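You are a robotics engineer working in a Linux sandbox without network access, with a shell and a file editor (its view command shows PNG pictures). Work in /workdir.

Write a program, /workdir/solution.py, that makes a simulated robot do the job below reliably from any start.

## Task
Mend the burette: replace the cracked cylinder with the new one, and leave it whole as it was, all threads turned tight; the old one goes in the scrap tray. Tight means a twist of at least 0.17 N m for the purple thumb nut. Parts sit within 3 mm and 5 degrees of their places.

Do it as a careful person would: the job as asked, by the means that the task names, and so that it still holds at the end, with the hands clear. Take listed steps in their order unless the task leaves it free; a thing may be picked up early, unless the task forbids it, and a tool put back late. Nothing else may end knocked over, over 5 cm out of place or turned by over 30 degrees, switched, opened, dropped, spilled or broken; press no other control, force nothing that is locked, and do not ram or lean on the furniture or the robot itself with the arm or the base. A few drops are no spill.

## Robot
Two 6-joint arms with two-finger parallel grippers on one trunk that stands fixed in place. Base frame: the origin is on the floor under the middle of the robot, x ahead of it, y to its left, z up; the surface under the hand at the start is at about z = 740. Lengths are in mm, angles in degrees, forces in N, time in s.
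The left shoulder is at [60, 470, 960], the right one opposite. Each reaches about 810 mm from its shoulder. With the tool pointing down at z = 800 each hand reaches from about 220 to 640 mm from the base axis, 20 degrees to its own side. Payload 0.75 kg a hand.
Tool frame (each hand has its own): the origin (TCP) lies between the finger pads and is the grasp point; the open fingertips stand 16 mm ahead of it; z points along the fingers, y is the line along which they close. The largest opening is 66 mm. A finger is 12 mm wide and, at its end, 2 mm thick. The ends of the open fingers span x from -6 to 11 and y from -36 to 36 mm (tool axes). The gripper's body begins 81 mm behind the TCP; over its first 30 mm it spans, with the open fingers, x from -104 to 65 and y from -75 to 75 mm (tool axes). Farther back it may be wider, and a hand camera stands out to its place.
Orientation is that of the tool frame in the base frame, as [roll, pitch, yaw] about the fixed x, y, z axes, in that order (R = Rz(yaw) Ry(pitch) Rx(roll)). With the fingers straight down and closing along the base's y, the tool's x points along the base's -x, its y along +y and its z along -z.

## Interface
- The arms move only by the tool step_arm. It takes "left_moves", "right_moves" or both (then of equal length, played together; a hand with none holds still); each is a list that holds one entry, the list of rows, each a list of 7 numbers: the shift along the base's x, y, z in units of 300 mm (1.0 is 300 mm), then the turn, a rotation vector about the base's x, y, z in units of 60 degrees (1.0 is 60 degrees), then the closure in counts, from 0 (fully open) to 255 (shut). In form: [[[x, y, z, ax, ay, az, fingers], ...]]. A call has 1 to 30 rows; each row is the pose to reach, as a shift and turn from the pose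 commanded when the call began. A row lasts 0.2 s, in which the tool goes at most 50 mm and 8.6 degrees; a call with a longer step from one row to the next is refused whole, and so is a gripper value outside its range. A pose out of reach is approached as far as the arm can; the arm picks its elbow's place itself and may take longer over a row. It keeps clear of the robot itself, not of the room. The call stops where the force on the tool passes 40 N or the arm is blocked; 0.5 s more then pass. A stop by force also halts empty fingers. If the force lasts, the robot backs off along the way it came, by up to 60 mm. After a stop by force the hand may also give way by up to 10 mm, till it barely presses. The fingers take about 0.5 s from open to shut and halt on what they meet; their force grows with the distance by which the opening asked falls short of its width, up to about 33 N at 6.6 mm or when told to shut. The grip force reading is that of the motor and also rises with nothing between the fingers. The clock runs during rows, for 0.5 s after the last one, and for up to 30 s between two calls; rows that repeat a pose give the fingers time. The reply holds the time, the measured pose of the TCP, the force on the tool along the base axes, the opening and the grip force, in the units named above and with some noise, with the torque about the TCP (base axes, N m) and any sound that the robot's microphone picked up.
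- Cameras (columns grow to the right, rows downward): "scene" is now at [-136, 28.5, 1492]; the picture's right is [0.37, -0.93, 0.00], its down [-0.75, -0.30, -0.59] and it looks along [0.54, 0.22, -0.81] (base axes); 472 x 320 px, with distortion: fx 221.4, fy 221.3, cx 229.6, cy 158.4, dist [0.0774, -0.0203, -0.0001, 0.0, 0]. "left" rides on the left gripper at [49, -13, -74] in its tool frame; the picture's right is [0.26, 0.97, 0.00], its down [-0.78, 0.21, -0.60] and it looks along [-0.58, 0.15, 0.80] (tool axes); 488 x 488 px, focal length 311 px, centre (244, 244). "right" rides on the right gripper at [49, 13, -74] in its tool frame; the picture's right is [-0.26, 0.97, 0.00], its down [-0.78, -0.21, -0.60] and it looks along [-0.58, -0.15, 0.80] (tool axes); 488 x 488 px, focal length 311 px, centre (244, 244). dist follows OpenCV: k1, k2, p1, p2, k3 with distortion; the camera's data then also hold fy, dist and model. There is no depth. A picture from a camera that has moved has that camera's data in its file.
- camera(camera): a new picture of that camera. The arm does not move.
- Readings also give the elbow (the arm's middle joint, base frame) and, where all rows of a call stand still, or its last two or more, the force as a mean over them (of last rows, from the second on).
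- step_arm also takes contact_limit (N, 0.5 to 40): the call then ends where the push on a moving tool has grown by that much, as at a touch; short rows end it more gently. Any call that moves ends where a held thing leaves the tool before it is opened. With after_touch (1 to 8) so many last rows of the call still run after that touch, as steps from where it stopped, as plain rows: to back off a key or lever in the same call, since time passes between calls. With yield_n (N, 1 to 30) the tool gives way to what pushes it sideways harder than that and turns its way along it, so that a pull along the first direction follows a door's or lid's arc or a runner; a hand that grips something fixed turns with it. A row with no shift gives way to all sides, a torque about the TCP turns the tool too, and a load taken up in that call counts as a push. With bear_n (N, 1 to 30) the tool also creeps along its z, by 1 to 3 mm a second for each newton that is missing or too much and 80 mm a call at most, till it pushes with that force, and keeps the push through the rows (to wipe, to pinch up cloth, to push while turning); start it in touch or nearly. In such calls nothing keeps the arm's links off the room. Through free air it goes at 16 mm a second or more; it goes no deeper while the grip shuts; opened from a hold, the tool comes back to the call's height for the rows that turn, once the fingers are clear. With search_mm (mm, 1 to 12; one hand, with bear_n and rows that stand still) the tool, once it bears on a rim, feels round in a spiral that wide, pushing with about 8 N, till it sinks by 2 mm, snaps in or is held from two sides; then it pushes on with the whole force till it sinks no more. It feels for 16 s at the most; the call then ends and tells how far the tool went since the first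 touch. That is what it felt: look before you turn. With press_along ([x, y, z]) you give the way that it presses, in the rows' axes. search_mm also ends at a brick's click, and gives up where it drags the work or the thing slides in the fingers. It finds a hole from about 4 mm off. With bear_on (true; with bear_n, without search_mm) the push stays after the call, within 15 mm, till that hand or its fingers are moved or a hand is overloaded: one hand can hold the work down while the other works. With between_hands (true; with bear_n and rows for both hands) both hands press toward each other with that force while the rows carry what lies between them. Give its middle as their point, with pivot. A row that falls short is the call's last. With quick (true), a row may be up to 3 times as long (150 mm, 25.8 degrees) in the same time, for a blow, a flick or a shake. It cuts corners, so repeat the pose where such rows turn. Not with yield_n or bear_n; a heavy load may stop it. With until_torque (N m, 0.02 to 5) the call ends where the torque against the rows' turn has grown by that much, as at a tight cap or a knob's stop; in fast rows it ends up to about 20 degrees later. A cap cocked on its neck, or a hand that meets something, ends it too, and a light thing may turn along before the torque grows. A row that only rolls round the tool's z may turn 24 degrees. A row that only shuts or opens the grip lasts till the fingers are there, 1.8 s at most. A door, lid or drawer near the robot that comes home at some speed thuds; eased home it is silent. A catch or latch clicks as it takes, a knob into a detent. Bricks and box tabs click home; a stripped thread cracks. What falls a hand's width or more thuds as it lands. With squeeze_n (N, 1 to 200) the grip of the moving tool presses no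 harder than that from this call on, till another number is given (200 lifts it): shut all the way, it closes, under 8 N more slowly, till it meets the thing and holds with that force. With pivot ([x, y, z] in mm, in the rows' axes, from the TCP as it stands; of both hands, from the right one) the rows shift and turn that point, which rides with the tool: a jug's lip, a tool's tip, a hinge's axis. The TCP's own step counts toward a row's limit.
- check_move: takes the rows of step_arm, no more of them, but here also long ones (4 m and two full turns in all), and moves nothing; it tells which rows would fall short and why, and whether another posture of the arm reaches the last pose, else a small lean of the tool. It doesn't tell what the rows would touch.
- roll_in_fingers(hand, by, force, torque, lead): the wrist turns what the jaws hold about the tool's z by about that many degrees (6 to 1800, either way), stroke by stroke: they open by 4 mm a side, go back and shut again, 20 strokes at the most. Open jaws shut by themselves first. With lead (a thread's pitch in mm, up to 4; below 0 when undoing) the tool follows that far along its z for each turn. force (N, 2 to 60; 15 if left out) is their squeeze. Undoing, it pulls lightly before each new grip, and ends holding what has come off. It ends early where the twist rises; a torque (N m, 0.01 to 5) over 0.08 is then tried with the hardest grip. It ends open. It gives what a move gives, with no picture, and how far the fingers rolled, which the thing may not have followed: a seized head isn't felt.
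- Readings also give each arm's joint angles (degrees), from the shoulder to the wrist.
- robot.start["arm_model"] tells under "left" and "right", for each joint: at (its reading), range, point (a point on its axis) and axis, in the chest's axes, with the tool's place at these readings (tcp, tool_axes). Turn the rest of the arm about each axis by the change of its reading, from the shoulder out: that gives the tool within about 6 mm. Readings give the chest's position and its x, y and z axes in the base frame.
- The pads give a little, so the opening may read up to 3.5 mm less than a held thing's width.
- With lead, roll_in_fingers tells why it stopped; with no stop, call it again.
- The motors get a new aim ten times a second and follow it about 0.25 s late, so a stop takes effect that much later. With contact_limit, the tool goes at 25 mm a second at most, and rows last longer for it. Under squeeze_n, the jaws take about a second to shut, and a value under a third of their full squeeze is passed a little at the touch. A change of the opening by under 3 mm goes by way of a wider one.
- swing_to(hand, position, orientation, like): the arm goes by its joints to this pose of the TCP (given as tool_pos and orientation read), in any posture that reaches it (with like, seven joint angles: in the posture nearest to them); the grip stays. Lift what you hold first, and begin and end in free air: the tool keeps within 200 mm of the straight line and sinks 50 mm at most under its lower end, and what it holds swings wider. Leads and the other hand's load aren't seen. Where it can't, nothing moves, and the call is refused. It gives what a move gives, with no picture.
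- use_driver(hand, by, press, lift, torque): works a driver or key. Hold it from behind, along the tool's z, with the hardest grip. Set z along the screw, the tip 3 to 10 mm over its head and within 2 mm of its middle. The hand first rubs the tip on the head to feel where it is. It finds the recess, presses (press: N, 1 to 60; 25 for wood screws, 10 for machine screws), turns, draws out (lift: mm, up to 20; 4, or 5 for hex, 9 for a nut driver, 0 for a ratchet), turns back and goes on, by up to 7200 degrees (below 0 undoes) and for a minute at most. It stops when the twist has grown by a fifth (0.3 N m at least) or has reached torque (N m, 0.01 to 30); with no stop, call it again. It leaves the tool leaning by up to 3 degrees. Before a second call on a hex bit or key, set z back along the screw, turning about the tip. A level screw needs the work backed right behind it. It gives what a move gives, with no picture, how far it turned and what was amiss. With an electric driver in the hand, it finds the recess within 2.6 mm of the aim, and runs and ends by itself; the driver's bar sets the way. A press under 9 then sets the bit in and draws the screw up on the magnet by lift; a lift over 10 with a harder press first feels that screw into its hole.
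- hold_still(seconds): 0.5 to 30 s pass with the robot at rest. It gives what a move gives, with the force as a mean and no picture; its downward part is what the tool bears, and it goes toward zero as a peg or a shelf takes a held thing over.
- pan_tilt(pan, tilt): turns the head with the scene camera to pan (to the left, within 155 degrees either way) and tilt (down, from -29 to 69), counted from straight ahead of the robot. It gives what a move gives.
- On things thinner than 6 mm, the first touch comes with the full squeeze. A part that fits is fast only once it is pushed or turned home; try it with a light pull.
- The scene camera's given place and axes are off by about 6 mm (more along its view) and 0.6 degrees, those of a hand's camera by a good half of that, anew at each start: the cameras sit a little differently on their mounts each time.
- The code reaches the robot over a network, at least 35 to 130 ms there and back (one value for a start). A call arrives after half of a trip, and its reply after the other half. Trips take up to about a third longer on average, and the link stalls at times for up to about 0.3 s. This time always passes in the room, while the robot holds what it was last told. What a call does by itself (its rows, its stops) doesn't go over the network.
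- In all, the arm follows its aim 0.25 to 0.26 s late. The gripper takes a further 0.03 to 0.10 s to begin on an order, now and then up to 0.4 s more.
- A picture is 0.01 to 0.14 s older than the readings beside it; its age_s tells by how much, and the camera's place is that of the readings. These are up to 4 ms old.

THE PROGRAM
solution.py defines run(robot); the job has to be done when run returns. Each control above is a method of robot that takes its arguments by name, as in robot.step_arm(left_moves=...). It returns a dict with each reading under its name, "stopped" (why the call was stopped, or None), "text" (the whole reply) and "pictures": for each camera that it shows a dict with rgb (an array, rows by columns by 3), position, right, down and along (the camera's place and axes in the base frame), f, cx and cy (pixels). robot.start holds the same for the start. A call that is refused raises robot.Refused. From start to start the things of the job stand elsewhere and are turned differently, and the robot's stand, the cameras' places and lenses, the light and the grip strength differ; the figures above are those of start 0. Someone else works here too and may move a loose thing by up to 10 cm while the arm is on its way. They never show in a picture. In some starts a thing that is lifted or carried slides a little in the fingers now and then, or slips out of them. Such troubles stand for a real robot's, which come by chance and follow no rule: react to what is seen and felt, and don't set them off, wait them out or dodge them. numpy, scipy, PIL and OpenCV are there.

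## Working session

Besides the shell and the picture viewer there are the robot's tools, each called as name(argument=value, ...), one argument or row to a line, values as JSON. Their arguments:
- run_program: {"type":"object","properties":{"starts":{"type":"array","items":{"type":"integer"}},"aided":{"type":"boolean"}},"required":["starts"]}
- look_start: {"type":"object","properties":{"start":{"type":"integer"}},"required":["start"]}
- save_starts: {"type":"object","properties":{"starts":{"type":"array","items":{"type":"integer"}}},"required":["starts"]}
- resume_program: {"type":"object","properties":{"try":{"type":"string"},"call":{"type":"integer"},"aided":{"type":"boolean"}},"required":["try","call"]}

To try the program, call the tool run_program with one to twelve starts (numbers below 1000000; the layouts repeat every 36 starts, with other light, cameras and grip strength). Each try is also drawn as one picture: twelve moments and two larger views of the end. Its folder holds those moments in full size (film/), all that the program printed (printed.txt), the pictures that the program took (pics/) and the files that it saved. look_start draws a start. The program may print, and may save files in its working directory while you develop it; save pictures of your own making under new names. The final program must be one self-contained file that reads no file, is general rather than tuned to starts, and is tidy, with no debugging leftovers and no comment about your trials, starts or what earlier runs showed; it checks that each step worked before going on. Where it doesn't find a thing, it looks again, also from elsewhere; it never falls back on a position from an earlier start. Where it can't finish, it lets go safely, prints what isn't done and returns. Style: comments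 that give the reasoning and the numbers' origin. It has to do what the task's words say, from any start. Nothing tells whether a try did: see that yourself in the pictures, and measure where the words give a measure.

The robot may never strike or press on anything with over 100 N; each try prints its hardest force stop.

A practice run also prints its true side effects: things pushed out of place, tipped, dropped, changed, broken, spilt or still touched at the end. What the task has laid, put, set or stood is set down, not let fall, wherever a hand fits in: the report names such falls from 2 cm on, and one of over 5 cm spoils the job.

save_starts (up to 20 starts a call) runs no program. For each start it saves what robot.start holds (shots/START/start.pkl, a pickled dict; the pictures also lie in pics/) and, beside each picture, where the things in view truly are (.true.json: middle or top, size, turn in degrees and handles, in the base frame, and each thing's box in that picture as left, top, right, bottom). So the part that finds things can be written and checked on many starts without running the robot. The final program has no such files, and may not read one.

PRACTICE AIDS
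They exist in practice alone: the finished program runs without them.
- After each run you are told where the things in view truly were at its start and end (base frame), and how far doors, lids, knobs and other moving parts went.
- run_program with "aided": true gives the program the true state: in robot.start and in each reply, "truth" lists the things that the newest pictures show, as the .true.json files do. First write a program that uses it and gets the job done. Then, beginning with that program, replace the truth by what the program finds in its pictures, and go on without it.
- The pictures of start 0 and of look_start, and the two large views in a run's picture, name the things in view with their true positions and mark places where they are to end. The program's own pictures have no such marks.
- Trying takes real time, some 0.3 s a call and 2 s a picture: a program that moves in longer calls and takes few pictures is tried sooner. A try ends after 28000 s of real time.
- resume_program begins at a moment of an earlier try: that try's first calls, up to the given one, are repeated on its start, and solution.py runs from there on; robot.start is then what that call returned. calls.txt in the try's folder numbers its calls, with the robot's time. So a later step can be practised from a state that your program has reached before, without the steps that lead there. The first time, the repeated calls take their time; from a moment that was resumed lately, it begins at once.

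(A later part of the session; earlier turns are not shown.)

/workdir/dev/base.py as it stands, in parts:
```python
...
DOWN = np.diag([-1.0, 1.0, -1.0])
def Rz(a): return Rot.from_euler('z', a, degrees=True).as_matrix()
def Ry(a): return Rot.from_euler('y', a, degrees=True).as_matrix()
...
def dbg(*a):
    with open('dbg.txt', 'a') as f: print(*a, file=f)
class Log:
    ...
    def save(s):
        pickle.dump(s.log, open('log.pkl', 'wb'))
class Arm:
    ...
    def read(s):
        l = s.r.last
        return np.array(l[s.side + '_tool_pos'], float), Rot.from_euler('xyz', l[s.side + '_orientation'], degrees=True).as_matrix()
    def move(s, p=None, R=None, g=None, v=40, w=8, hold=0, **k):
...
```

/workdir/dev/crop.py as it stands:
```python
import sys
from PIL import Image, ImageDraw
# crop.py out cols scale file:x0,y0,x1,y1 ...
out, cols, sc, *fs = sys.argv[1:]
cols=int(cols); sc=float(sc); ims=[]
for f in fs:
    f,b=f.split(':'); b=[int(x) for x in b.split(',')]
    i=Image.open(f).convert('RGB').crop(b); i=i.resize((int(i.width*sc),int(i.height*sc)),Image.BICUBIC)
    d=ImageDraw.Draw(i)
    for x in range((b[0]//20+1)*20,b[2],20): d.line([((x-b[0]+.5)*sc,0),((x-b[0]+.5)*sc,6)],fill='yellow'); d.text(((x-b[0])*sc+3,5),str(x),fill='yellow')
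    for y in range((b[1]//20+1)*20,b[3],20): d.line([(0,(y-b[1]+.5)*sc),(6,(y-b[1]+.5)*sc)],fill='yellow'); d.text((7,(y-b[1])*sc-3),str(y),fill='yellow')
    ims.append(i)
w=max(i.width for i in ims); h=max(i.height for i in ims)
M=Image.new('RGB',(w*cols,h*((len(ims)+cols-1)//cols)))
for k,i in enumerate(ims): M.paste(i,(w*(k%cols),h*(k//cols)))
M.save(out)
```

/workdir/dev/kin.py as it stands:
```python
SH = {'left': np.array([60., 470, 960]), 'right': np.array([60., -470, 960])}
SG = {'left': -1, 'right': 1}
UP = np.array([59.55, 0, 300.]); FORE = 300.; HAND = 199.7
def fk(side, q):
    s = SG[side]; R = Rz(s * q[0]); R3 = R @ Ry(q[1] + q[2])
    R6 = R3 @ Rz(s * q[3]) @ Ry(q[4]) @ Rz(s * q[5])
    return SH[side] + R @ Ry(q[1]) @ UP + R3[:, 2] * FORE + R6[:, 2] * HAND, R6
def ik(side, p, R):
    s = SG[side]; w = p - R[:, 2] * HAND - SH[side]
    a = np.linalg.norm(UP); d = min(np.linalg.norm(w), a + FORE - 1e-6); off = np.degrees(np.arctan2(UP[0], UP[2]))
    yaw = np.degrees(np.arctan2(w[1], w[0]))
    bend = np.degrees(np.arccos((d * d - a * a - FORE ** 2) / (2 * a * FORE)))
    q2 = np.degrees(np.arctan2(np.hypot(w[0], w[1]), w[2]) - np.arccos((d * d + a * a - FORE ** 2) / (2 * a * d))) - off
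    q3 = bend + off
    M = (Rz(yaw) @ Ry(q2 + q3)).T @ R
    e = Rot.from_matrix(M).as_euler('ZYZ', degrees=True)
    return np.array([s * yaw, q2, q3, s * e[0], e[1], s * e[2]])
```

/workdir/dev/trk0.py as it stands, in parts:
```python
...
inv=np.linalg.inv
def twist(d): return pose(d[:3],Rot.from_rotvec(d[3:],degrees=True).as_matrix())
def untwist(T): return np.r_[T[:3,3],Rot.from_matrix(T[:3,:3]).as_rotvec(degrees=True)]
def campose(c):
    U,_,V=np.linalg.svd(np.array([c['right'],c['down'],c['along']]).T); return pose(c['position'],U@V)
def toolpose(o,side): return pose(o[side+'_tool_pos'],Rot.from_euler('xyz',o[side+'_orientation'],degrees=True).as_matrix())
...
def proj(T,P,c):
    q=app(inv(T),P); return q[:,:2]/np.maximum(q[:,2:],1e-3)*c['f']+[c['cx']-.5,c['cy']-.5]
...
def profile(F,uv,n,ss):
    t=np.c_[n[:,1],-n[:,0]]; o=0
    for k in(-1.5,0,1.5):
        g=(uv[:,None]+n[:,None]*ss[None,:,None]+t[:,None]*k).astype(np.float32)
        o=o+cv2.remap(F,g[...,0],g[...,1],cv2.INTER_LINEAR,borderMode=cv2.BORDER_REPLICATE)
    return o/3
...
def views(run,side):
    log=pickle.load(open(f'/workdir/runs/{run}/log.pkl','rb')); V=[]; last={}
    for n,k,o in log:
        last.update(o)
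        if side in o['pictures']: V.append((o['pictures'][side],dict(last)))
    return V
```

```bash
cd /workdir; for s in 1 19; do sed -n '/ramp/,$p' runs/006_start$s/dbg.txt | sed 's/ T .*J/ J/; s/left t [0-9.]* cmd//; s/None//' | cut -c1-150 > /tmp/r$s; done; cat /tmp/r1; cut -c1-52 /tmp/r19 | paste - - -
```

```text
ramp 20
20  [400. 130. 898.] err [ -3.2   2.5 -11.2] [0.8  0.9  0.09] F [11.9, -12.6, -1.2] J [45.0, 29.6, 0.0, 80.8, 0.2, 70.8, 45.0] 
21  [400. 130. 896.] err [-3.5  3.  -9.9] [0.7  0.9  0.09] F [11.8, -12.9, 0.2] J [45.0, 29.6, 0.0, 81.1, 0.2, 70.5, 45.0] 
22  [400. 130. 894.] err [-3.3  3.  -9.2] [0.6 0.8 0.1] F [10.3, -10.8, -1.0] J [45.0, 29.6, 0.0, 81.4, 0.2, 70.1, 45.0] 
23  [400. 130. 892.] err [-3.2  3.1 -8.5] [0.5 0.7 0.1] F [9.2, -10.3, -0.1] J [45.0, 29.5, 0.0, 81.7, 0.2, 69.7, 45.0] 
24  [400. 130. 890.] err [-3.1  3.  -6.9] [0.4 0.6 0.1] F [8.6, -9.4, 0.1] J [45.0, 29.5, 0.0, 81.8, 0.2, 69.5, 45.0] 
25  [400. 130. 888.] err [-2.8  2.7 -5.6] [0.3 0.5 0.1] F [8.1, -9.3, 1.2] J [45.0, 29.5, 0.0, 81.9, 0.2, 69.1, 45.0] 
26  [400. 130. 886.] err [-2.3  2.3 -3.8] [0.1 0.3 0.1] F [7.7, -7.6, 1.5] J [44.9, 29.5, 0.0, 82.0, 0.2, 68.9, 45.0] 
27  [400. 130. 884.] err [-2.4  2.4 -2.5] [0.1 0.3 0.1] F [7.2, -7.5, 0.3] J [44.9, 29.5, 0.0, 82.2, 0.2, 68.6, 45.0] 
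28  [400. 130. 882.] err [-2.3  2.4 -1.2] [-0.   0.2  0.1] F [6.1, -7.7, 1.8] J [44.9, 29.5, 0.0, 82.4, 0.2, 68.3, 45.0] 
29  [400. 130. 880.] err [-2.   2.1  0. ] [-0.2 -0.   0.2] F [6.6, -6.2, 2.2] J [44.9, 29.5, 0.0, 82.5, 0.2, 68.0, 45.0] 
30  [400. 130. 878.] err [-1.5  1.4  1.9] [-0.4 -0.2  0.2] F [4.4, -5.1, 3.9] J [44.9, 29.5, 0.0, 82.5, 0.2, 67.7, 45.0] 
31  [400. 130. 876.] err [-1.7  1.8  2.6] [-0.4 -0.2  0.2] F [4.9, -5.1, 3.4] J [44.9, 29.5, 0.0, 82.8, 0.2, 67.4, 45.0] 
32  [400. 130. 874.] err [-1.4  1.5  4.3] [-0.5 -0.3  0.2] F [1.8, -1.7, 3.7] J [44.9, 29.5, 0.0, 82.8, 0.2, 67.2, 45.0] 
33  [400. 130. 872.] err [-1.5  1.6  4.9] [-0.6 -0.4  0.2] F [3.1, -3.2, 4.1] J [44.9, 29.5, 0.0, 83.1, 0.2, 66.8, 45.0] 
34  [400. 130. 870.] err [-1.5  1.6  6.2] [-0.6 -0.4  0.2] F [3.2, -2.8, 3.4] J [44.9, 29.5, 0.0, 83.3, 0.2, 66.5, 45.0] 
35  [400. 130. 868.] err [-1.4  1.4  6.9] [-0.7 -0.5  0.2] F [2.0, -4.3, 5.6] J [44.9, 29.5, 0.0, 83.4, 0.2, 66.2, 45.0] 
36  [400. 130. 866.] err [-1.4  1.6  6.1] [-0.7 -0.5  0.2] F [1.5, -1.2, 4.6] J [44.9, 29.8, 0.0, 83.6, 0.2, 65.8, 45.0] 
37  [400. 130. 864.] err [-1.3  1.6  6.5] [-0.6 -0.4  0.2] F [1.1, -0.7, 5.2] J [44.9, 29.9, 0.0, 83.7, 0.2, 65.7, 45.0] 
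38  [400. 130. 862.] err [-0.8  1.1  6.3] [-0.7 -0.5  0.2] F [1.7, -2.5, 5.1] J [44.9, 30.2, 0.0, 83.7, 0.2, 65.3, 45.0] 
39  [400. 130. 860.] err [-1.5  1.7  6.1] [-0.7 -0.5  0.2] F [2.5, -2.7, 4.8] J [44.9, 30.2, 0.0, 84.1, 0.2, 64.9, 45.0] 
40  [400. 130. 858.] err [-1.4  1.7  6.2] [-0.7 -0.5  0.2] F [2.3, -4.0, 5.2] J [44.9, 30.4, 0.0, 84.2, 0.2, 64.6, 45.0] 
41  [400. 130. 856.] err [-1.2  1.2  6.1] [-0.7 -0.5  0.2] F [2.6, -1.5, 3.9] J [44.9, 30.6, 0.0, 84.3, 0.2, 64.3, 44.9] 
42  [400. 130. 854.] err [-1.3  1.8  5.6] [-0.7 -0.5  0.2] F [0.3, -1.6, 3.9] J [44.9, 30.7, 0.0, 84.6, 0.2, 63.9, 44.9] 
43  [400. 130. 852.] err [-1.1  1.5  5.6] [-0.7 -0.5  0.2] F [2.0, -2.4, 4.1] J [44.9, 31.0, 0.0, 84.6, 0.2, 63.7, 44.9] 
44  [400. 130. 854.] err [-1.2  1.7  3.3] [-0.7 -0.4  0.2] F [-0.1, 0.4, 1.8] J [44.9, 31.0, 0.0, 84.6, 0.2, 63.6, 44.9] 
45  [400. 130. 856.] err [-2.2  2.5  1.1] [-0.4 -0.2  0.2] F [-3.3, 3.2, 0.9] J [44.9, 31.0, 0.0, 84.6, 0.2, 64.0, 44.9] 
46  [400. 130. 858.] err [-2.8  3.2 -1. ] [-0.3 -0.   0.2] F [-2.2, 1.5, -0.8] J [44.9, 31.0, 0.0, 84.6, 0.2, 64.2, 44.9] 
47  [400. 130. 860.] err [-3.3  3.7 -3. ] [-0.1  0.1  0.2] F [-4.7, 4.0, -1.0] J [44.9, 31.0, 0.0, 84.6, 0.2, 64.4, 44.9] 
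48  [400. 130. 862.] err [-4.2  4.7 -4.9] [0.2 0.4 0.2] F [-5.4, 6.4, -2.3] J [44.9, 31.0, 0.0, 84.6, 0.2, 64.9, 44.9] 
49  [400. 130. 864.] err [-4.7  5.2 -6.7] [0.4 0.6 0.2] F [-6.4, 6.1, -3.7] J [44.9, 31.0, 0.0, 84.5, 0.2, 65.2, 44.9] 
50  [400. 130. 866.] err [-4.9  5.4 -7.9] [0.4 0.7 0.2] F [-6.3, 5.9, -4.4] J [44.9, 31.0, 0.0, 84.4, 0.2, 65.4, 44.9] 
51  [400. 130. 868.] err [-4.8  5.2 -9.1] [0.5 0.8 0.2] F [-5.1, 5.6, -5.4] J [44.9, 31.0, 0.0, 84.2, 0.2, 65.7, 44.9] 
52  [400. 130. 870.] err [ -5.    5.5 -10.7] [0.6 0.9 0.2] F [-5.2, 4.8, -5.1] J [44.9, 31.0, 0.0, 84.2, 0.2, 65.9, 44.9] 
53  [400. 130. 872.] err [ -5.5   5.7 -12.1] [0.8  1.   0.19] F [-4.6, 3.0, -6.2] J [44.9, 31.0, 0.0, 84.1, 0.2, 66.2, 44.9] 
54  [400. 130. 874.] err [ -5.5   5.8 -13.2] [0.8  1.1  0.19] F [-4.6, 3.6, -5.7] J [44.9, 31.0, 0.0, 83.9, 0.2, 66.5, 44.9] 
55  [400. 130. 876.] err [ -5.6   6.4 -14.6] [1.   1.2  0.19] F [-3.7, 1.8, -6.0] J [44.9, 31.0, 0.0, 83.8, 0.2, 66.8, 44.9] 
56  [400. 130. 878.] err [ -5.8   6.3 -15.4] [1.1  1.3  0.19] F [-2.0, 2.3, -6.9] J [44.9, 30.9, 0.0, 83.6, 0.2, 67.2, 44.9] 
57  [400. 130. 880.] err [ -5.8   6.4 -16.4] [1.2  1.4  0.19] F [-2.0, 0.7, -6.5] J [44.9, 30.9, 0.0, 83.4, 0.2, 67.5, 44.9] 
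58  [400. 130. 882.] err [ -5.8   6.3 -16.7] [1.2  1.4  0.19] F [-1.2, 1.7, -6.7] J [44.9, 30.8, 0.0, 83.2, 0.2, 67.8, 44.9] 
59  [400. 130. 884.] err [ -6.    6.3 -17. ] [1.2  1.5  0.18] F [-1.6, 0.9, -6.4] J [44.9, 30.7, 0.0, 83.1, 0.2, 68.1, 44.9] 
60  [400. 130. 886.] err [ -5.8   6.5 -17. ] [1.2  1.5  0.18] F [-1.6, 2.6, -7.2] J [44.9, 30.5, 0.0, 82.9, 0.2, 68.5, 44.9] 
61  [400. 130. 888.] err [ -5.7   6.1 -16.8] [1.2  1.5  0.18] F [-1.7, 1.5, -7.4] J [44.9, 30.4, 0.0, 82.7, 0.2, 68.8, 44.9] 
62  [400. 130. 890.] err [ -5.4   5.9 -16.4] [1.2  1.5  0.18] F [-1.4, 2.4, -6.7] J [44.9, 30.3, 0.0, 82.4, 0.2, 69.2, 44.9] 
63  [400. 130. 892.] err [ -5.1   5.8 -15.7] [1.   1.3  0.19] F [0.5, -0.7, -6.3] J [44.9, 30.0, 0.0, 82.4, 0.2, 69.3, 44.9] 
64  [400. 130. 894.] err [ -5.5   6.3 -16.4] [1.1  1.4  0.19] F [-0.4, -0.5, -7.5] J [44.9, 29.9, 0.0, 82.3, 0.2, 69.6, 44.9] 
65  [400. 130. 896.] err [ -5.4   6.1 -16.8] [1.2  1.4  0.19] F [-1.5, 0.6, -7.5] J [44.9, 29.8, 0.0, 82.1, 0.2, 70.0, 44.9] 
66  [400. 130. 898.] err [ -5.4   6.  -16.4] [1.1  1.4  0.19] F [-1.2, 1.4, -6.6] J [44.9, 29.7, 0.0, 81.9, 0.2, 70.3, 44.9] 
67  [400. 130. 900.] err [ -5.3   5.8 -16.7] [1.1  1.4  0.19] F [0.2, -1.9, -7.4] J [44.9, 29.5, 0.0, 81.7, 0.2, 70.6, 44.9] 
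v 1.5
68  [400. 130. 860.] err [-1.1  1.5  6.3] [-0.7 -0.4  0.2] F [2.2, -2.5, 4.8] J [44.9, 30.3, 0.0, 83.9, 0.3, 65.0, 44.9] 
69  [400. 130. 900.] err [ -5.1   5.7 -15.7] [1.1  1.4  0.19] F [-1.2, 0.4, -6.9] J [44.8, 29.5, 0.0, 81.6, 0.3, 70.8, 44.9] 
v 1.5
70  [400. 130. 860.] err [-1.1  1.9  6. ] [-0.7 -0.4  0.2] F [1.8, -2.0, 4.3] J [44.8, 30.2, 0.0, 84.1, 0.3, 64.9, 44.9] 
71  [400. 130. 900.] err [ -5.6   6.4 -16.3] [1.2  1.5  0.18] F [-1.2, 0.4, -6.4] J [44.8, 29.4, 0.0, 81.8, 0.3, 70.7, 44.9] 
v 4
72  [400. 130. 860.] err [-0.8  1.5  5.8] [-0.7 -0.4  0.2] F [2.5, -2.3, 5.5] J [44.8, 30.3, 0.0, 83.9, 0.3, 65.0, 44.9] 
73  [400. 130. 900.] err [ -5.4   5.7 -16.5] [1.2  1.5  0.18] F [-1.9, 0.2, -6.4] J [44.8, 29.6, 0.0, 81.6, 0.3, 70.8, 44.9] 
v 4
74  [400. 130. 860.] err [-0.8  1.8  5.7] [-0.7 -0.4  0.2] F [1.9, -3.7, 4.8] J [44.9, 30.3, 0.0, 84.0, 0.3, 64.9, 44.9] 
75  [400. 130. 900.] err [ -5.1   6.  -15.9] [1.2  1.5  0.18] F [-1.3, 2.0, -6.8] J [44.9, 29.5, 0.0, 81.6, 0.3, 70.8, 44.9] 
v 10
76  [400. 130. 860.] err [-1.4  2.   6.8] [-0.7 -0.4  0.2] F [2.8, -2.5, 4.0] J [44.9, 30.1, 0.0, 84.1, 0.3, 65.0, 44.9] 
77  [400. 130. 900.] err [ -5.4   5.9 -16.2] [1.2  1.5  0.18] F [-0.1, 2.1, -7.1] J [44.9, 29.5, 0.0, 81.7, 0.3, 70.7, 44.9] 
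v 10
78  [400. 130. 860.] err [-1.2  1.9  6.2] [-0.7 -0.4  0.2] F [2.4, -3.1, 4.5] J [44.9, 30.2, 0.0, 84.0, 0.3, 65.0, 44.9] 
79  [400. 130. 900.] err [ -5.6   6.  -15.9] [1.2  1.5  0.18] F [-1.5, 1.3, -7.3] J [44.9, 29.5, 0.0, 81.7, 0.3, 70.7, 44.9] 
ramp 20	20  [400. 130. 898.] err [ -3.3   1.7 -10. ] [ 0.7  	21  [400. 130. 896.] err [-3.   1.4 -7.9] [ 0.6  0.9
22  [400. 130. 894.] err [-2.5  1.1 -5.9] [ 0.4  0.7	23  [400. 130. 892.] err [-2.3  1.2 -4.7] [ 0.3  0.6	24  [400. 130. 890.] err [-1.9  0.9 -3. ] [ 0.2  0.4
25  [400. 130. 888.] err [-2.2  1.2 -2.7] [ 0.2  0.4	26  [400. 130. 886.] err [-1.9  0.9 -0.7] [ 0.1  0.3	27  [400. 130. 884.] err [-1.8  1.  -0.2] [-0.1  0.2
28  [400. 130. 882.] err [-1.7  0.9  0.9] [-0.2  0.1	29  [400. 130. 880.] err [-1.6  1.   2. ] [-0.3  0. 	30  [400. 130. 878.] err [-1.4  0.9  3. ] [-0.3 -0.1
31  [400. 130. 876.] err [-1.   0.6  4.8] [-0.5 -0.2	32  [400. 130. 874.] err [-0.7  0.   6.5] [-0.6 -0.3	33  [400. 130. 872.] err [-0.6  0.   7.3] [-0.7 -0.4
34  [400. 130. 870.] err [-0.5  0.   7.4] [-0.7 -0.4	35  [400. 130. 868.] err [-0.5 -0.1  7.5] [-0.7 -0.5	36  [400. 130. 866.] err [-1.2  0.5  7.9] [-0.7 -0.4
37  [400. 130. 864.] err [-0.9  0.3  7. ] [-0.7 -0.4	38  [400. 130. 862.] err [-0.5  0.5  7.1] [-0.7 -0.4	39  [400. 130. 860.] err [-0.7  0.3  7. ] [-0.7 -0.4
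40  [400. 130. 858.] err [-0.8  0.3  7. ] [-0.7 -0.4	41  [400. 130. 856.] err [-0.8  0.6  6.8] [-0.7 -0.4	42  [400. 130. 854.] err [-0.8  0.5  6.8] [-0.7 -0.4
43  [400. 130. 852.] err [-0.6  0.4  7. ] [-0.7 -0.4	44  [400. 130. 854.] err [-0.7  0.4  4.7] [-0.7 -0.4	45  [400. 130. 856.] err [-1.   0.7  2.6] [-0.6 -0.3
46  [400. 130. 858.] err [-1.8  1.4  0.6] [-0.4 -0.1	47  [400. 130. 860.] err [-2.3  2.  -1.4] [-0.2  0.1	48  [400. 130. 862.] err [-3.   2.7 -3.6] [-0.   0.3
49  [400. 130. 864.] err [-3.4  3.3 -4.9] [0.2 0.5 0	50  [400. 130. 866.] err [-3.7  3.7 -6.7] [0.3 0.6 0	51  [400. 130. 868.] err [-3.9  3.8 -7.5] [0.5 0.8 0
52  [400. 130. 870.] err [-4.   3.8 -8.8] [0.5 0.9 0	53  [400. 130. 872.] err [ -4.1   3.9 -10.3] [0.6 0.	54  [400. 130. 874.] err [ -4.7   4.3 -11.3] [0.8  1
55  [400. 130. 876.] err [ -4.4   3.8 -12.4] [0.8  1	56  [400. 130. 878.] err [ -5.1   4.4 -13.8] [1.   1	57  [400. 130. 880.] err [ -5.2   4.6 -15.3] [1.1  1
58  [400. 130. 882.] err [ -5.3   5.  -16.7] [1.1  1	59  [400. 130. 884.] err [ -5.1   5.  -16.2] [1.1  1	60  [400. 130. 886.] err [ -5.1   4.7 -16. ] [1.1  1
61  [400. 130. 888.] err [ -5.1   4.8 -15.9] [1.2  1	62  [400. 130. 890.] err [ -4.9   4.5 -16.1] [1.2  1	63  [400. 130. 892.] err [ -4.4   4.1 -16.5] [1.2  1
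64  [400. 130. 894.] err [ -4.5   4.2 -15.6] [1.1  1	65  [400. 130. 896.] err [ -4.8   4.2 -16.2] [1.1  1	66  [400. 130. 898.] err [ -4.8   4.2 -16.4] [1.1  1
67  [400. 130. 900.] err [ -4.2   3.7 -16. ] [1.1  1	v 1.5	68  [400. 130. 860.] err [-0.5  0.6  7.3] [-0.7 -0.4
69  [400. 130. 900.] err [ -4.1   3.9 -15.7] [1.1  1	v 1.5	70  [400. 130. 860.] err [-0.2  0.5  7.2] [-0.7 -0.4
71  [400. 130. 900.] err [ -4.2   3.9 -15.1] [1.1  1	v 4	72  [400. 130. 860.] err [-0.2  0.2  6.8] [-0.7 -0.4
73  [400. 130. 900.] err [ -4.2   3.9 -15.9] [1.1  1	v 4	74  [400. 130. 860.] err [-0.7  1.1  6.8] [-0.7 -0.3
75  [400. 130. 900.] err [ -4.6   4.1 -16. ] [1.1  1	v 10	76  [400. 130. 860.] err [-0.7  0.7  7.1] [-0.7 -0.4
77  [400. 130. 900.] err [ -4.8   4.5 -15.6] [1.1  1	v 10	78  [400. 130. 860.] err [-0.6  0.4  6.6] [-0.7 -0.4
79  [400. 130. 900.] err [ -4.5   4.1 -16.3] [1.1  1		
```

```bash
cd /workdir; ls runs/006_start33/pics/*.png | tr '\n' ' '; P=($(ls runs/006_start33/pics/*left.png)); python3 - ${P[1]} ${P[2]} ${P[3]} <<'E'
import sys,cv2,numpy as np
for i,f in enumerate(sys.argv[1:]):
    im=cv2.imread(f).astype(np.float32); im=cv2.GaussianBlur(im,(0,0),.7); cv2.imwrite(f'/tmp/f{i}.png',np.clip(np.log(im/15)*95,0,255).astype(np.uint8))
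E
python3 dev/crop.py dev/m.png 3 1.3 /tmp/f0.png:0,100,488,488 /tmp/f1.png:0,100,488,488 /tmp/f2.png:0,100,488,488; grep -o 'gap [0-9.]* [0-9.]*' runs/006_start33/dbg.txt | head -12 | tr '\n' ' '
```

```text
runs/006_start33/pics/000_left.png runs/006_start33/pics/000_right.png runs/006_start33/pics/000_scene.png runs/006_start33/pics/005_right.png runs/006_start33/pics/007_right.png runs/006_start33/pics/009_right.png runs/006_start33/pics/016_left.png runs/006_start33/pics/018_left.png runs/006_start33/pics/020_left.png gap 66.0 0.1 gap 66.0 0.0 gap 66.0 0.1 gap 32.0 0.1 gap 10.0 0.1 gap 66.0 0.0 gap 66.0 0.1 gap 66.0 0.0 gap 66.0 0.1 gap 32.0 0.0 gap 10.0 0.0 gap 66.0 0.0 
```

View /workdir/dev/m.png

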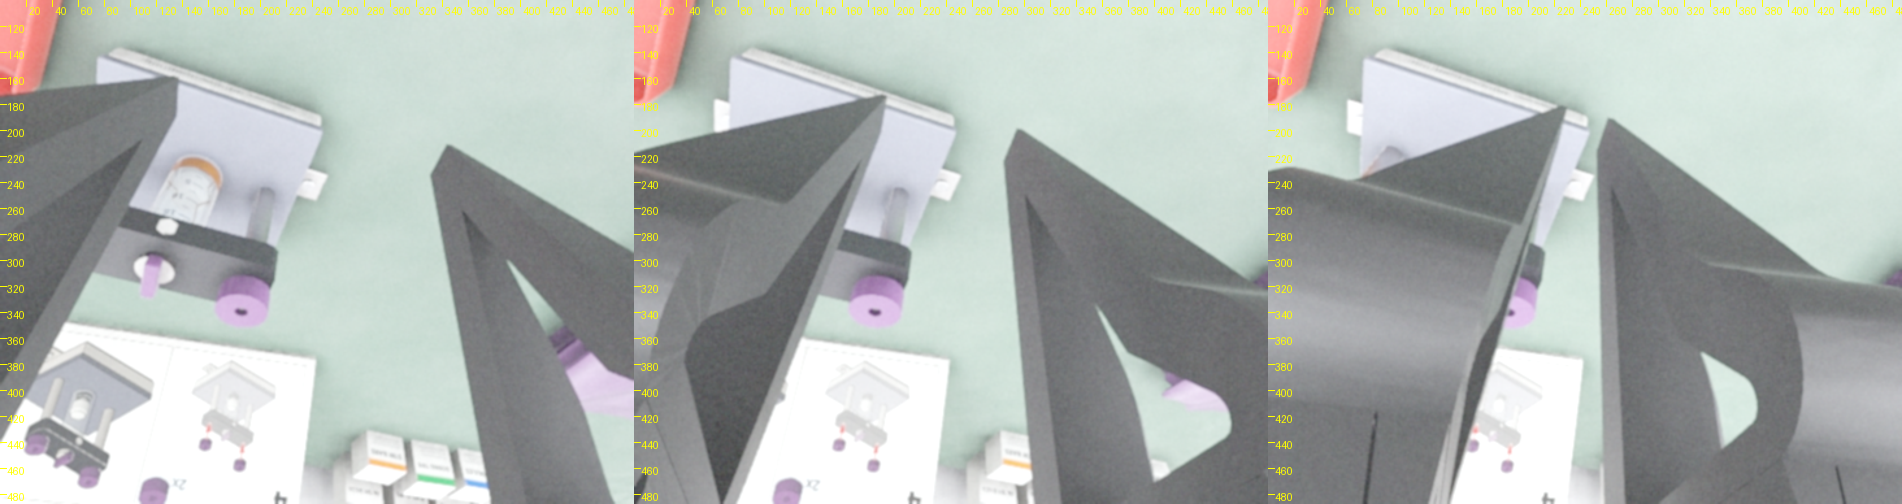

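```bash
cd /workdir; cat > dev/an7.py <<'E'
exec(open('/workdir/dev/trk0.py').read())
NOM={}
for side in('left','right'):
    X=[]
    for s in range(36):
        d=pickle.load(open(f'shots/{s}/start.pkl','rb')); X.append(untwist(inv(toolpose(d,side))@campose(d['pictures'][side])))
    NOM[side]=twist(np.mean(X,0)); print(side,np.mean(X,0),np.std(X,0),NOM[side].round(4).tolist())
def lines(p,gap):
    xn,xf,xa,ya,yb0,xb,yb,y0,xb0=p; L=[]
    for s in(-1,1):
        f=lambda x,y,z:np.array([x,s*(gap/2+y+y0),z])
        L+=[(f(xn,0,16),f(xf,0,16)),(f(xf,0,16),f(xa,ya,-30)),(f(xb0,yb0,16),f(xb,yb,-20))]
    return L
c=dict(f=311.2,cx=244,cy=244)
man={66:[(136,159),(135,189),(0,413),(0,173),(344,211),(331,235),(378,488),(488,292)],32:[(194,173),(190,201),(65,488),(0,218),(294,199),(284,224),(307,488),(488,316)],10:[(229,182),(222,209),(139,488),(75,237),(262,191),(253,217),(259,488),(430,312)]}
def dist(T,l,uv):
    a,b=proj(T,np.array(l),c); t=(b-a)/np.linalg.norm(b-a); return (np.atleast_2d(uv)-a)@[-t[1],t[0]]
def res(x):
    T=twist(x[9:])@NOM['left']; r=[]
    for g,m in man.items():
        L=lines(x[:9],g)
        for k in(0,1):
            u=m[4*k:4*k+4]; r+=list((proj(T,np.array(L[3*k]),c)-u[:2]).ravel())+list(dist(T,L[3*k+1],u[2]))+list(dist(T,L[3*k+2],u[3]))
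    return np.r_[r,x[9:]/[2,2,2,.5,.5,.5],(x[4]-1.5),x[8]-x[0]]
s=least_squares(res,np.r_[6,-6,-15,0,1.5,15,15,0,6,np.zeros(6)]); print(s.x,s.fun.std()); p=s.x[:9]
sets=[]
for st in(1,19,25,33,15,16):
    for side in('left','right'): sets.append([side,[(v[0],v[1][side+'_finger_gap']) for v in views(f'006_start{st}',side)],np.zeros(6)])
for st in(0,36): sets.append(['left',[(v[0],66.) for v in views(f'005_start{st}','left')[1:8]],np.zeros(6)])
def mt(T,pic,gap,rng):
    F=np.sqrt(cv2.GaussianBlur(pic['rgb'].astype(np.float32),(0,0),.7).mean(2)) if rng>4 else cv2.GaussianBlur(pic['rgb'].astype(np.float32),(0,0),.7).mean(2)/20; out=[]
    for k,l in enumerate(lines(p,gap)):
        a,b=proj(T,np.array(l),c); Ln=np.linalg.norm(b-a); t=(b-a)/Ln; n=np.array([-t[1],t[0]])*(-1 if k in(0,1,5) else 1)
        uv=a+np.arange(5,Ln-4,2 if k%3==0 else 6)[:,None]*t; uv=uv[(uv>10).all(1)&(uv<478).all(1)]
        ss=np.arange(-rng-1,rng+1.01,.5); pr=profile(F,uv,np.tile(n,(len(uv),1)),ss); g=pr[:,4:]-pr[:,:-4]; ss=ss[2:-2]
        j=np.clip(g.argmax(1),1,len(ss)-2); i=np.arange(len(j)); off=ss[j]+np.clip(.25*(g[i,j-1]-g[i,j+1])/(g[i,j-1]-2*g[i,j]+g[i,j+1]-1e-9),-.5,.5)
        out.append((uv+n*off[:,None])[g[i,j]>1])
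    return out
for rng in(20,12,6,3,2):
    O=[[(g,mt(twist(d)@NOM[side],pic,g,rng)) for pic,g in vs] for side,vs,d in sets]
    def res(x):
        r=[]
        for i,(side,_,_) in enumerate(sets):
            d=x[9+6*i:15+6*i]; T=twist(d)@NOM[side]
            for g,o in O[i]:
                for l,uv in zip(lines(x[:9],g),o):
                    if len(uv): r.append(dist(T,l,uv))
            r.append(untwist(inv(NOM[side])@T)/[2,2,2,.5,.5,.5]*.2)
        return np.concatenate(r+[[x[0]-p[0]]])
    s=least_squares(res,np.concatenate([p]+[q[2] for q in sets]),loss='soft_l1',f_scale=rng/8,max_nfev=12); p=s.x[:9]
    for i,q in enumerate(sets): q[2]=s.x[9+6*i:15+6*i]
    print(p,np.median(abs(s.fun)))
for side,vs,d in sets:
    T=twist(d)@NOM[side]; print(side,T[:3,3],d[3:])
E
time python3 dev/an7.py
```

```text
left [ 48.42 -12.69 -73.59 -31.13 -23.98  72.44] [0.74 0.77 0.16 0.06 0.04 0.05] [[0.2559, -0.7758, -0.5767, 48.4213], [0.9667, 0.2056, 0.1524, -12.6937], [0.0003, -0.5965, 0.8026, -73.5862], [0.0, 0.0, 0.0, 1.0]]
right [ 48.47  12.95 -74.53 -25.66 -33.38 100.79] [0.36 0.39 0.25 0.07 0.05 0.06] [[-0.256, -0.7758, -0.5767, 48.4747], [0.9667, -0.2052, -0.153, 12.9537], [0.0004, -0.5966, 0.8025, -74.5266], [0.0, 0.0, 0.0, 1.0]]
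[  6.77  -3.06 -17.83   4.55   0.64  15.56  12.38   0.12   4.81  -0.     1.42   1.88   0.92  -0.03   0.  ] 1.5967186901469714
[  6.77   1.21 -17.9    4.89   2.08  16.89  17.32   0.03  10.98] 0.18413789660881932
[  6.77  -2.28 -19.35   4.82   2.2   14.83  17.45   0.02   7.45] 0.15510566228865968
[  6.77  -2.08 -19.12   4.75   2.11  14.91  17.54   0.02   7.68] 0.12147146707207665
[  6.77  -2.17 -19.03   4.68   2.07  14.83  17.74  -0.03   7.65] 0.09245578341958746
[  6.77  -2.19 -19.02   4.67   2.03  14.81  17.75  -0.03   7.64] 0.08835158011944086
left [ 45.69 -15.62 -74.65] [-0.15  0.04  0.1 ]
right [ 48.81  14.82 -78.97] [-0.07 -0.13  0.07]
left [ 48.4  -14.03 -72.14] [ 0.26  0.1  -0.3 ]
right [ 43.12  11.43 -71.32] [0.17 0.01 0.2 ]
left [ 43.97 -12.45 -68.64] [-0.45  0.08 -0.12]
right [ 50.24  13.9  -72.19] [-0.11  0.24  0.51]
left [ 49.38 -11.94 -71.84] [ 0.03 -0.04 -0.31]
right [ 48.42  10.12 -71.  ] [0.25 0.15 0.02]
left [ 48.16 -13.25 -72.75] [-0.38 -0.08  0.17]
right [ 50.53  14.09 -76.11] [ 0.06  0.28 -0.23]
left [ 47.78 -13.42 -73.35] [ 0.24  0.21 -0.24]
right [ 54.08  11.11 -79.54] [-0.28 -0.05  0.14]
left [ 49.28 -14.12 -74.35] [-0.36  0.11 -0.47]
left [ 49.9  -12.32 -70.79] [0.04 0.11 0.07]
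real	0m32.560s
user	0m38.165s
sys	0m0.388s
```

```bash
cd /workdir; cat > dev/an8.py <<'E'
exec(open('/workdir/dev/trk0.py').read())
import json
tiles=[];cyl=[]
for s in range(36):
    d=pickle.load(open(f'shots/{s}/start.pkl','rb')); line=''
    for side in('left','right','scene'):
        im=d['pictures'][side]['rgb']; x=im.reshape(-1,3).astype(float); g=(x[:,1]>x[:,0]*1.08)&(x[:,1]>x[:,2]*1.02)&(x[:,1]>60)
        line+=f" {np.median(x[g],0)}"
        if side=='scene': continue
        for t in json.load(open(f'shots/{s}/pics/000_{side}.true.json'))['things']:
            if 'box' not in t: continue
            b=t['box']; u,v=(b[0]+b[2])//2,(b[1]+b[3])//2; P=np.pad(im,((100,100),(100,100),(0,0)))
            if t['name']=='valve head' and b[2]-b[0]>60: tiles.append(P[v:v+150,u+25:u+175])
            if t['name']=='new cylinder': cyl.append(P[v+63:v+138,u+63:u+138])
    if s%3==0: print(s,line)
def grid(T,n): 
    T=T+[T[0]*0]*(-len(T)%n); return np.vstack([np.hstack(T[i:i+n]) for i in range(0,len(T),n)])
cv2.imwrite('dev/m.png',np.vstack([grid(tiles,10),grid(cyl,20)])[...,::-1])
E
python3 dev/an8.py
```

```text
0  [144. 169. 154.] [131. 153. 135.] [123. 146. 130.]
3  [116. 142. 129.] [124. 153. 140.] [104. 125. 110.]
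6  [118. 140. 130.] [130. 151. 142.] [117. 138. 126.]
9  [132. 157. 136.] [ 89. 112.  95.] [ 97. 117.  98.]
12  [100. 113.  92.] [112. 125. 103.] [117. 141. 122.]
15  [137. 159. 148.] [115. 138. 125.] [110. 133. 119.]
18  [ 95. 112.  94.] [143. 160. 137.] [121. 144. 122.]
21  [113. 127. 106.] [123. 139. 118.] [119. 140. 117.]
24  [ 93. 114. 100.] [ 99. 122. 108.] [ 92. 105.  88.]
27  [131. 158. 138.] [141. 157. 132.] [137. 150. 122.]
30  [125. 155. 142.] [103. 125. 110.] [105. 127. 116.]
33  [114. 139. 126.] [100. 120. 108.] [103. 122. 107.]
```

View /workdir/dev/m.png

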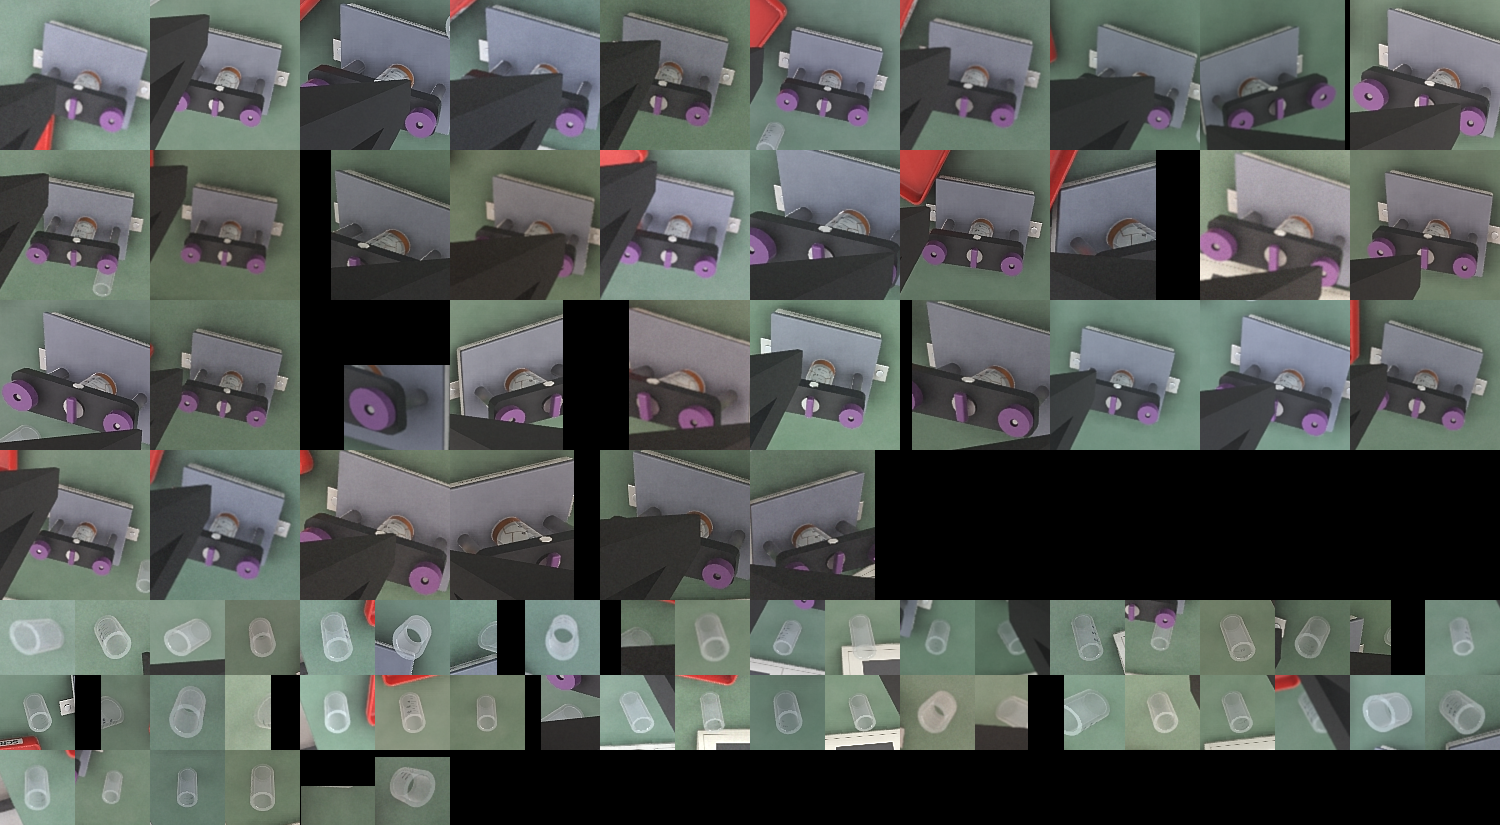

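```bash
cd /workdir; cat > dev/e4.py <<'E'
def run(robot):
    r = Log(robot); rng = np.random.default_rng(1); data = []
    try:
        L = Arm(r, 'left'); Rr = Arm(r, 'right'); L.R = Rr.R = DOWN
        dbg(r.check_move(left_moves=[[[0, 0, 0, 0, 0, 0, 0], [1.0, 0, 0, 0, 0, 0, 0]]]))
        for A, B, s in ((Rr, L, -1), (L, Rr, 1)):
            B.move([300, -s * 400, 1040], DOWN)
            for k in range(22):
                rad = rng.uniform(380, 585); az = -s * rng.uniform(25, 60); z = rng.uniform(900, 950); lean = 0
                if k % 4 == 3: lean = rng.uniform(15, 45); rad += 190 * np.sin(np.radians(lean)); az = -s * rng.uniform(50, 60)
                p = SH[A.side] * [1, 1, 0] + Rz(az) @ [rad, 0, z]; R = Rz(az) @ Ry(-lean) @ Rz(rng.uniform(-40, 40)) @ DOWN
                q = ik(A.side, p, R); d = rng.choice([-1, 1], 6)
                A.move(*fk(A.side, q - d * [1, 3, 2, 1.5, 1.5, 1.5])); A.move(*fk(A.side, q), v=10, hold=1)
                data.append((A.side, A.p, A.R, d, *A.read(), dict(r.last, pictures=0)))
            az = -s * 50
            for rad in (570, 580, 585, 590, 593, 596, 599, 602, 606, 612, 590, 570):
                o = A.move(SH[A.side] * [1, 1, 0] + Rz(az) @ [rad, 0, 895], DOWN, hold=1)
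                if rad in (590, 596, 612): dbg([(k, v) for k, v in o.items() if k not in r.start])
        pickle.dump(data, open('data.pkl', 'wb'))
    finally:
        r.save()
E
cat dev/base.py dev/kin.py dev/e4.py > solution.py
```

```text
(no output)
```

run_program(
  starts=[0,29,23],
  aided=true,
)

```text
start 0: the program ran to its end; ended at 182 s after 115 calls; force stops 1, the hardest at 40 N; side effects: none; picture: runs/007_start0/film.png
truly, at the start (base frame, mm): new cylinder middle [361.0, 49.0, 770.0], turned -40.0 degrees; valve head middle [450.0, 170.0, 841.0], turned -90.0 degrees; purple thumb nut middle [450.0, 214.0, 850.0], turned -90.0 degrees; purple thumb nut middle [450.0, 126.0, 850.0], turned -90.0 degrees; cracked cylinder middle [450.0, 170.0, 798.0], turned -90.0 degrees; scrap top [570.0, 68.0, 744.0], turned 89.0 degrees; scrap tray middle [570.0, 68.0, 754.0], turned 89.0 degrees
truly, at the end (base frame, mm): new cylinder middle [361.0, 49.0, 770.0], turned -40.0 degrees; valve head middle [450.0, 170.0, 841.0], turned -90.0 degrees; purple thumb nut middle [450.0, 214.0, 850.0], turned -90.0 degrees; purple thumb nut middle [450.0, 126.0, 850.0], turned -96.0 degrees; cracked cylinder middle [450.0, 170.0, 798.0], turned -90.0 degrees; scrap top [570.0, 68.0, 744.0], turned 89.0 degrees; scrap tray middle [570.0, 68.0, 754.0], turned 89.0 degrees; burette leaflet middle [767.0, 116.0, 873.0], turned -98.0 degrees

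start 29: the program ran to its end; ended at 182 s after 115 calls; force stops 0; side effects: none; picture: runs/007_start29/film.png
truly, at the start (base frame, mm): new cylinder middle [515.0, 98.0, 770.0], turned -30.0 degrees; valve head middle [450.0, 220.0, 841.0], turned -90.0 degrees; purple thumb nut middle [450.0, 264.0, 850.0], turned -90.0 degrees; purple thumb nut middle [450.0, 176.0, 850.0], turned -90.0 degrees; cracked cylinder middle [450.0, 220.0, 798.0], turned -90.0 degrees; scrap top [417.0, 34.0, 744.0], turned -2.0 degrees; scrap tray middle [417.0, 34.0, 754.0], turned -2.0 degrees
truly, at the end (base frame, mm): new cylinder middle [515.0, 98.0, 770.0], turned -30.0 degrees; valve head middle [450.0, 220.0, 841.0], turned -90.0 degrees; purple thumb nut middle [450.0, 264.0, 850.0], turned -90.0 degrees; purple thumb nut middle [450.0, 176.0, 850.0], turned -90.0 degrees; cracked cylinder middle [450.0, 220.0, 798.0], turned -90.0 degrees; scrap top [417.0, 34.0, 744.0], turned -2.0 degrees; scrap tray middle [417.0, 34.0, 754.0], turned -2.0 degrees; burette leaflet middle [739.0, 199.0, 873.0], turned -80.0 degrees

start 23: the program ran to its end; ended at 178 s after 115 calls; force stops 1, the hardest at 40 N; side effects: none; picture: runs/007_start23/film.png
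truly, at the start (base frame, mm): new cylinder middle [571.0, -27.0, 770.0], turned 114.0 degrees; valve head middle [450.0, 170.0, 841.0], turned -90.0 degrees; purple thumb nut middle [450.0, 214.0, 850.0], turned -90.0 degrees; purple thumb nut middle [450.0, 126.0, 850.0], turned -90.0 degrees; cracked cylinder middle [450.0, 170.0, 798.0], turned -90.0 degrees; scrap top [461.0, -20.0, 744.0], turned -116.0 degrees; scrap tray middle [461.0, -20.0, 754.0], turned -116.0 degrees
truly, at the end (base frame, mm): new cylinder middle [571.0, -27.0, 770.0], turned 114.0 degrees; valve head middle [450.0, 170.0, 841.0], turned -90.0 degrees; purple thumb nut middle [450.0, 214.0, 850.0], turned -90.0 degrees; purple thumb nut middle [450.0, 126.0, 850.0], turned -95.0 degrees; cracked cylinder middle [450.0, 170.0, 798.0], turned -90.0 degrees; scrap top [461.0, -20.0, 744.0], turned -116.0 degrees; scrap tray middle [461.0, -20.0, 754.0], turned -116.0 degrees; burette leaflet middle [769.0, 133.0, 873.0], turned -101.0 degrees; stir bars carton middle [820.0, 466.0, 760.0], turned -93.0 degrees
```

```bash
cd /workdir; head -1 runs/007_start0/dbg.txt | cut -c1-900; tail -17 runs/007_start0/dbg.txt | sed 's/ T .*J/ J/'| cut -c1-250
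cat > dev/an9.py <<'E'
exec(open('/workdir/dev/trk0.py').read())
for st in(0,29,23):
    D=pickle.load(open(f'runs/007_start{st}/data.pkl','rb'))
    for side in('left','right'):
        U=[d for d in D if d[0]==side]
        def res(x):
            r=[]
            for _,p,R,d,pr,Rr,o in U:
                qc=ik(side,p+x[:3],R); q=ik(side,pr,Rr); s2,s3,s5=np.sin(np.radians([q[1]+11.2,q[1]+q[2],q[1]+q[2]+q[4]]))
                c=np.array([0,x[9]*s2+x[10]*s3+x[11]*s5,x[12]*s3+x[13]*s5,0,x[14]*s5,0]); b=x[3:9]+[0,x[15]*(s2-.7)+x[16]*s5,x[17]*s5,0,x[18]*s5,0]
                r.append(q-(qc+c-b*d))
            return np.r_[np.ravel(r),x*.01]
        s=least_squares(res,np.zeros(19),loss='soft_l1',f_scale=.2); print(st,side,s.x[:3],'b',s.x[3:9],'c',s.x[9:15],'bl',s.x[15:],'sd',s.fun[:-19].reshape(-1,6).std(0))
E
python3 dev/an9.py
```

```text
{'stopped': None, 'text': 'left hand would fall short: row 2 (row 2: the arm is stretched; short by 119.0 mm and 0.0 degrees; no clear posture reaches the last pose from here)', 'left hand would fall short': 'row 2 (row 2: the arm is stretched; short by 119.0 mm and 0.0 degrees; no clear posture reaches the last pose from here)', 'truth': [{'name': 'new cylinder', 'centre': [361.0, 49.0, 770.0], 'size': [30.0, 30.0, 60.0], 'yaw': -40.0, 'tilt': 0, 'foot_top_z': [740.0, 800.0]}, {'name': 'valve head', 'centre': [450.0, 170.0, 841.0], 'size': [112.0, 36.0, 27.0], 'yaw': -90.0, 'tilt': 0, 'foot_top_z': [828.0, 855.0]}, {'name': 'purple thumb nut', 'centre': [450.0, 214.0, 850.0], 'size': [25.0, 25.0, 15.0], 'yaw': -90.0, 'tilt': 0, 'foot_top_z': [843.0, 858.0]}, {'name': 'purple thumb nut', 'centre': [450.0, 126.0, 850.0], 'size': [25.0, 25.0, 15.0], 'yaw': -90.0, 'tilt': 0, 'foot_top_z': [
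103 left t 168.7 cmd [267.63 118.49 900.14] err [ 69.87 105.81 -10.84] [ 5.96 -4.57 -0.96] F [-0.3, -0.1, -6.5] J [45.5, 11.2, 0.0, 110.0, -8.6, 60.1, -21.3] None
104 left t 171.3 cmd [426.39  33.35 895.  ] err [ 73.21 102.25  -1.7 ] [ 8.12  2.31 -1.37] F [-20.2, 16.6, -3.2] J [39.0, 53.2, 0.0, 37.0, -4.9, 96.6, 37.3] None
105 left t 172.4 cmd [432.82  25.69 895.  ] err [ 76.48 102.11   1.8 ] [ 7.61  1.74 -1.02] F [-5.6, 4.4, 1.7] J [39.0, 58.6, 0.0, 25.8, -5.0, 101.7, 37.2] None
106 left t 173.4 cmd [436.03  21.86 895.  ] err [ 75.07 104.04  -8.5 ] [ 8.42  2.74 -0.9 ] F [3.8, -2.2, 0.3] J [39.0, 65.1, 0.0, 14.9, -5.1, 107.3, 36.9] None
107 left t 174.2 cmd [439.24  18.03 895.  ] err [ 73.16 106.37   0.5 ] [ 7.71  1.86 -0.73] F [-6.5, 5.4, 1.2] J [39.0, 64.5, 0.0, 14.4, -5.0, 107.4, 37.0] None
[('left hand out of reach, approached as far as the arm can', 'row 1 (row 1: the arm is stretched; short by 4.0 mm and 0.0 degrees)'), ("left joints allow a turn about the tool's z of", [210.0, -130.0]), ('stops so far', '1, the hardest at 40 N')]
108 left t 175.2 cmd [441.17  15.74 895.  ] err [ 71.43 108.16   0.1 ] [ 7.51  1.86 -0.62] F [-5.0, 5.0, 1.7] J [39.1, 65.0, 0.0, 13.5, -4.9, 107.7, 37.1] None
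109 left t 176.2 cmd [443.1   13.44 895.  ] err [ 68.6  110.76  -3.5 ] [ 7.81  2.27 -0.56] F [-3.6, 3.5, 1.7] J [39.1, 65.7, 0.0, 12.7, -4.9, 108.2, 37.2] None
[("left joints allow a turn about the tool's z of", [0.0, 0.0]), ('stops so far', '1, the hardest at 40 N')]
110 left t 177.1 cmd [445.03  11.14 895.  ] err [ 66.77 112.76  -3.  ] [ 7.81  2.17 -0.55] F [-2.4, 2.9, 1.4] J [39.1, 65.7, 0.0, 12.6, -4.9, 108.2, 37.2] None
111 left t 178.1 cmd [446.96   8.84 895.  ] err [ 64.34 114.06  -4.2 ] [ 7.81  2.17 -0.55] F [-2.5, 3.1, 2.5] J [39.2, 65.9, 0.0, 12.4, -4.9, 108.3, 37.3] None
112 left t 178.9 cmd [449.53   5.78 895.  ] err [ 61.77 117.02  -4.2 ] [ 7.81  2.17 -0.55] F [-2.5, 2.7, 2.3] J [39.2, 66.0, 0.0, 12.3, -4.9, 108.3, 37.3] None
113 left t 179.7 cmd [453.39   1.18 895.  ] err [ 57.91 121.52  -4.2 ] [ 7.81  2.17 -0.55] F [-1.9, 1.6, 1.5] J [39.2, 66.0, 0.0, 12.3, -4.9, 108.3, 37.3] None
[('left hand out of reach, approached as far as the arm can', 'row 1 (row 1: the arm is stretched; short by 6.0 mm and 0.0 degrees)'), ("left joints allow a turn about the tool's z of", [210.0, -130.0]), ('stops so far', '1, the hardest at 40 N')]
114 left t 180.8 cmd [439.24  18.03 895.  ] err [ 54.86 120.17 -25.4 ] [ 9.33  3.82 -1.21] F [23.6, -19.3, -1.0] J [39.2, 53.9, 0.0, 40.4, -4.9, 94.5, 38.0] None
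[("left joints allow a turn about the tool's z of", [210.0, -130.0]), ('stops so far', '1, the hardest at 40 N')]
115 left t 181.8 cmd [426.39  33.35 895.  ] err [ 54.61 119.25 -23.3 ] [ 9.23  3.72 -1.2 ] F [19.8, -16.8, 0.0] J [38.8, 47.4, 0.0, 52.3, -4.8, 89.0, 38.1] None
0 left [ 7.92 21.65  9.13] b [-2.02  1.5  -0.4   0.09 -0.03 -2.3 ] c [ 4.04  0.15  2.32 -1.23  2.36 -0.88] bl [ 7.59  1.8  -2.95 -1.97] sd [6.64 3.62 7.51 3.55 4.33 5.78]
0 right [ 2.26 -2.41  8.38] b [ 0.1   1.1   0.5  -0.16  0.31  0.15] c [ 1.2   0.1   0.15  0.72 -0.4   0.33] bl [-0.17  0.04 -0.06 -0.54] sd [0.08 0.19 0.3  0.38 0.35 0.39]
29 left [0.05 2.38 2.19] b [0.2  1.06 0.2  0.16 0.3  0.18] c [ 0.93  0.38  0.3   0.49 -0.01  0.37] bl [ 0.18  0.03  0.54 -0.06] sd [0.07 0.11 0.25 0.17 0.27 0.26]
29 right [ 2.11 -2.08  8.24] b [ 0.14  1.12  0.57 -0.2   0.41  0.12] c [ 1.5  -0.04  0.19  0.67 -0.31  0.41] bl [-0.48 -0.04 -0.19 -0.2 ] sd [0.08 0.28 0.53 0.66 0.45 0.7 ]
23 left [10.19 32.15 18.22] b [-3.09  1.19 -1.13  0.04 -1.01 -3.46] c [16.94 -7.29  8.09 -0.75  4.68  0.2 ] bl [13.58  7.34 -5.94  1.71] sd [ 9.79  5.41 10.02  6.05  6.77 14.78]
23 right [ 1.22 -2.85  8.75] b [ 0.09  1.09  0.49 -0.05  0.29  0.2 ] c [ 1.21  0.49  0.31  0.37 -0.47  0.6 ] bl [0.07 0.14 0.04 0.02] sd [0.1  0.23 0.4  0.43 0.33 0.49]
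```

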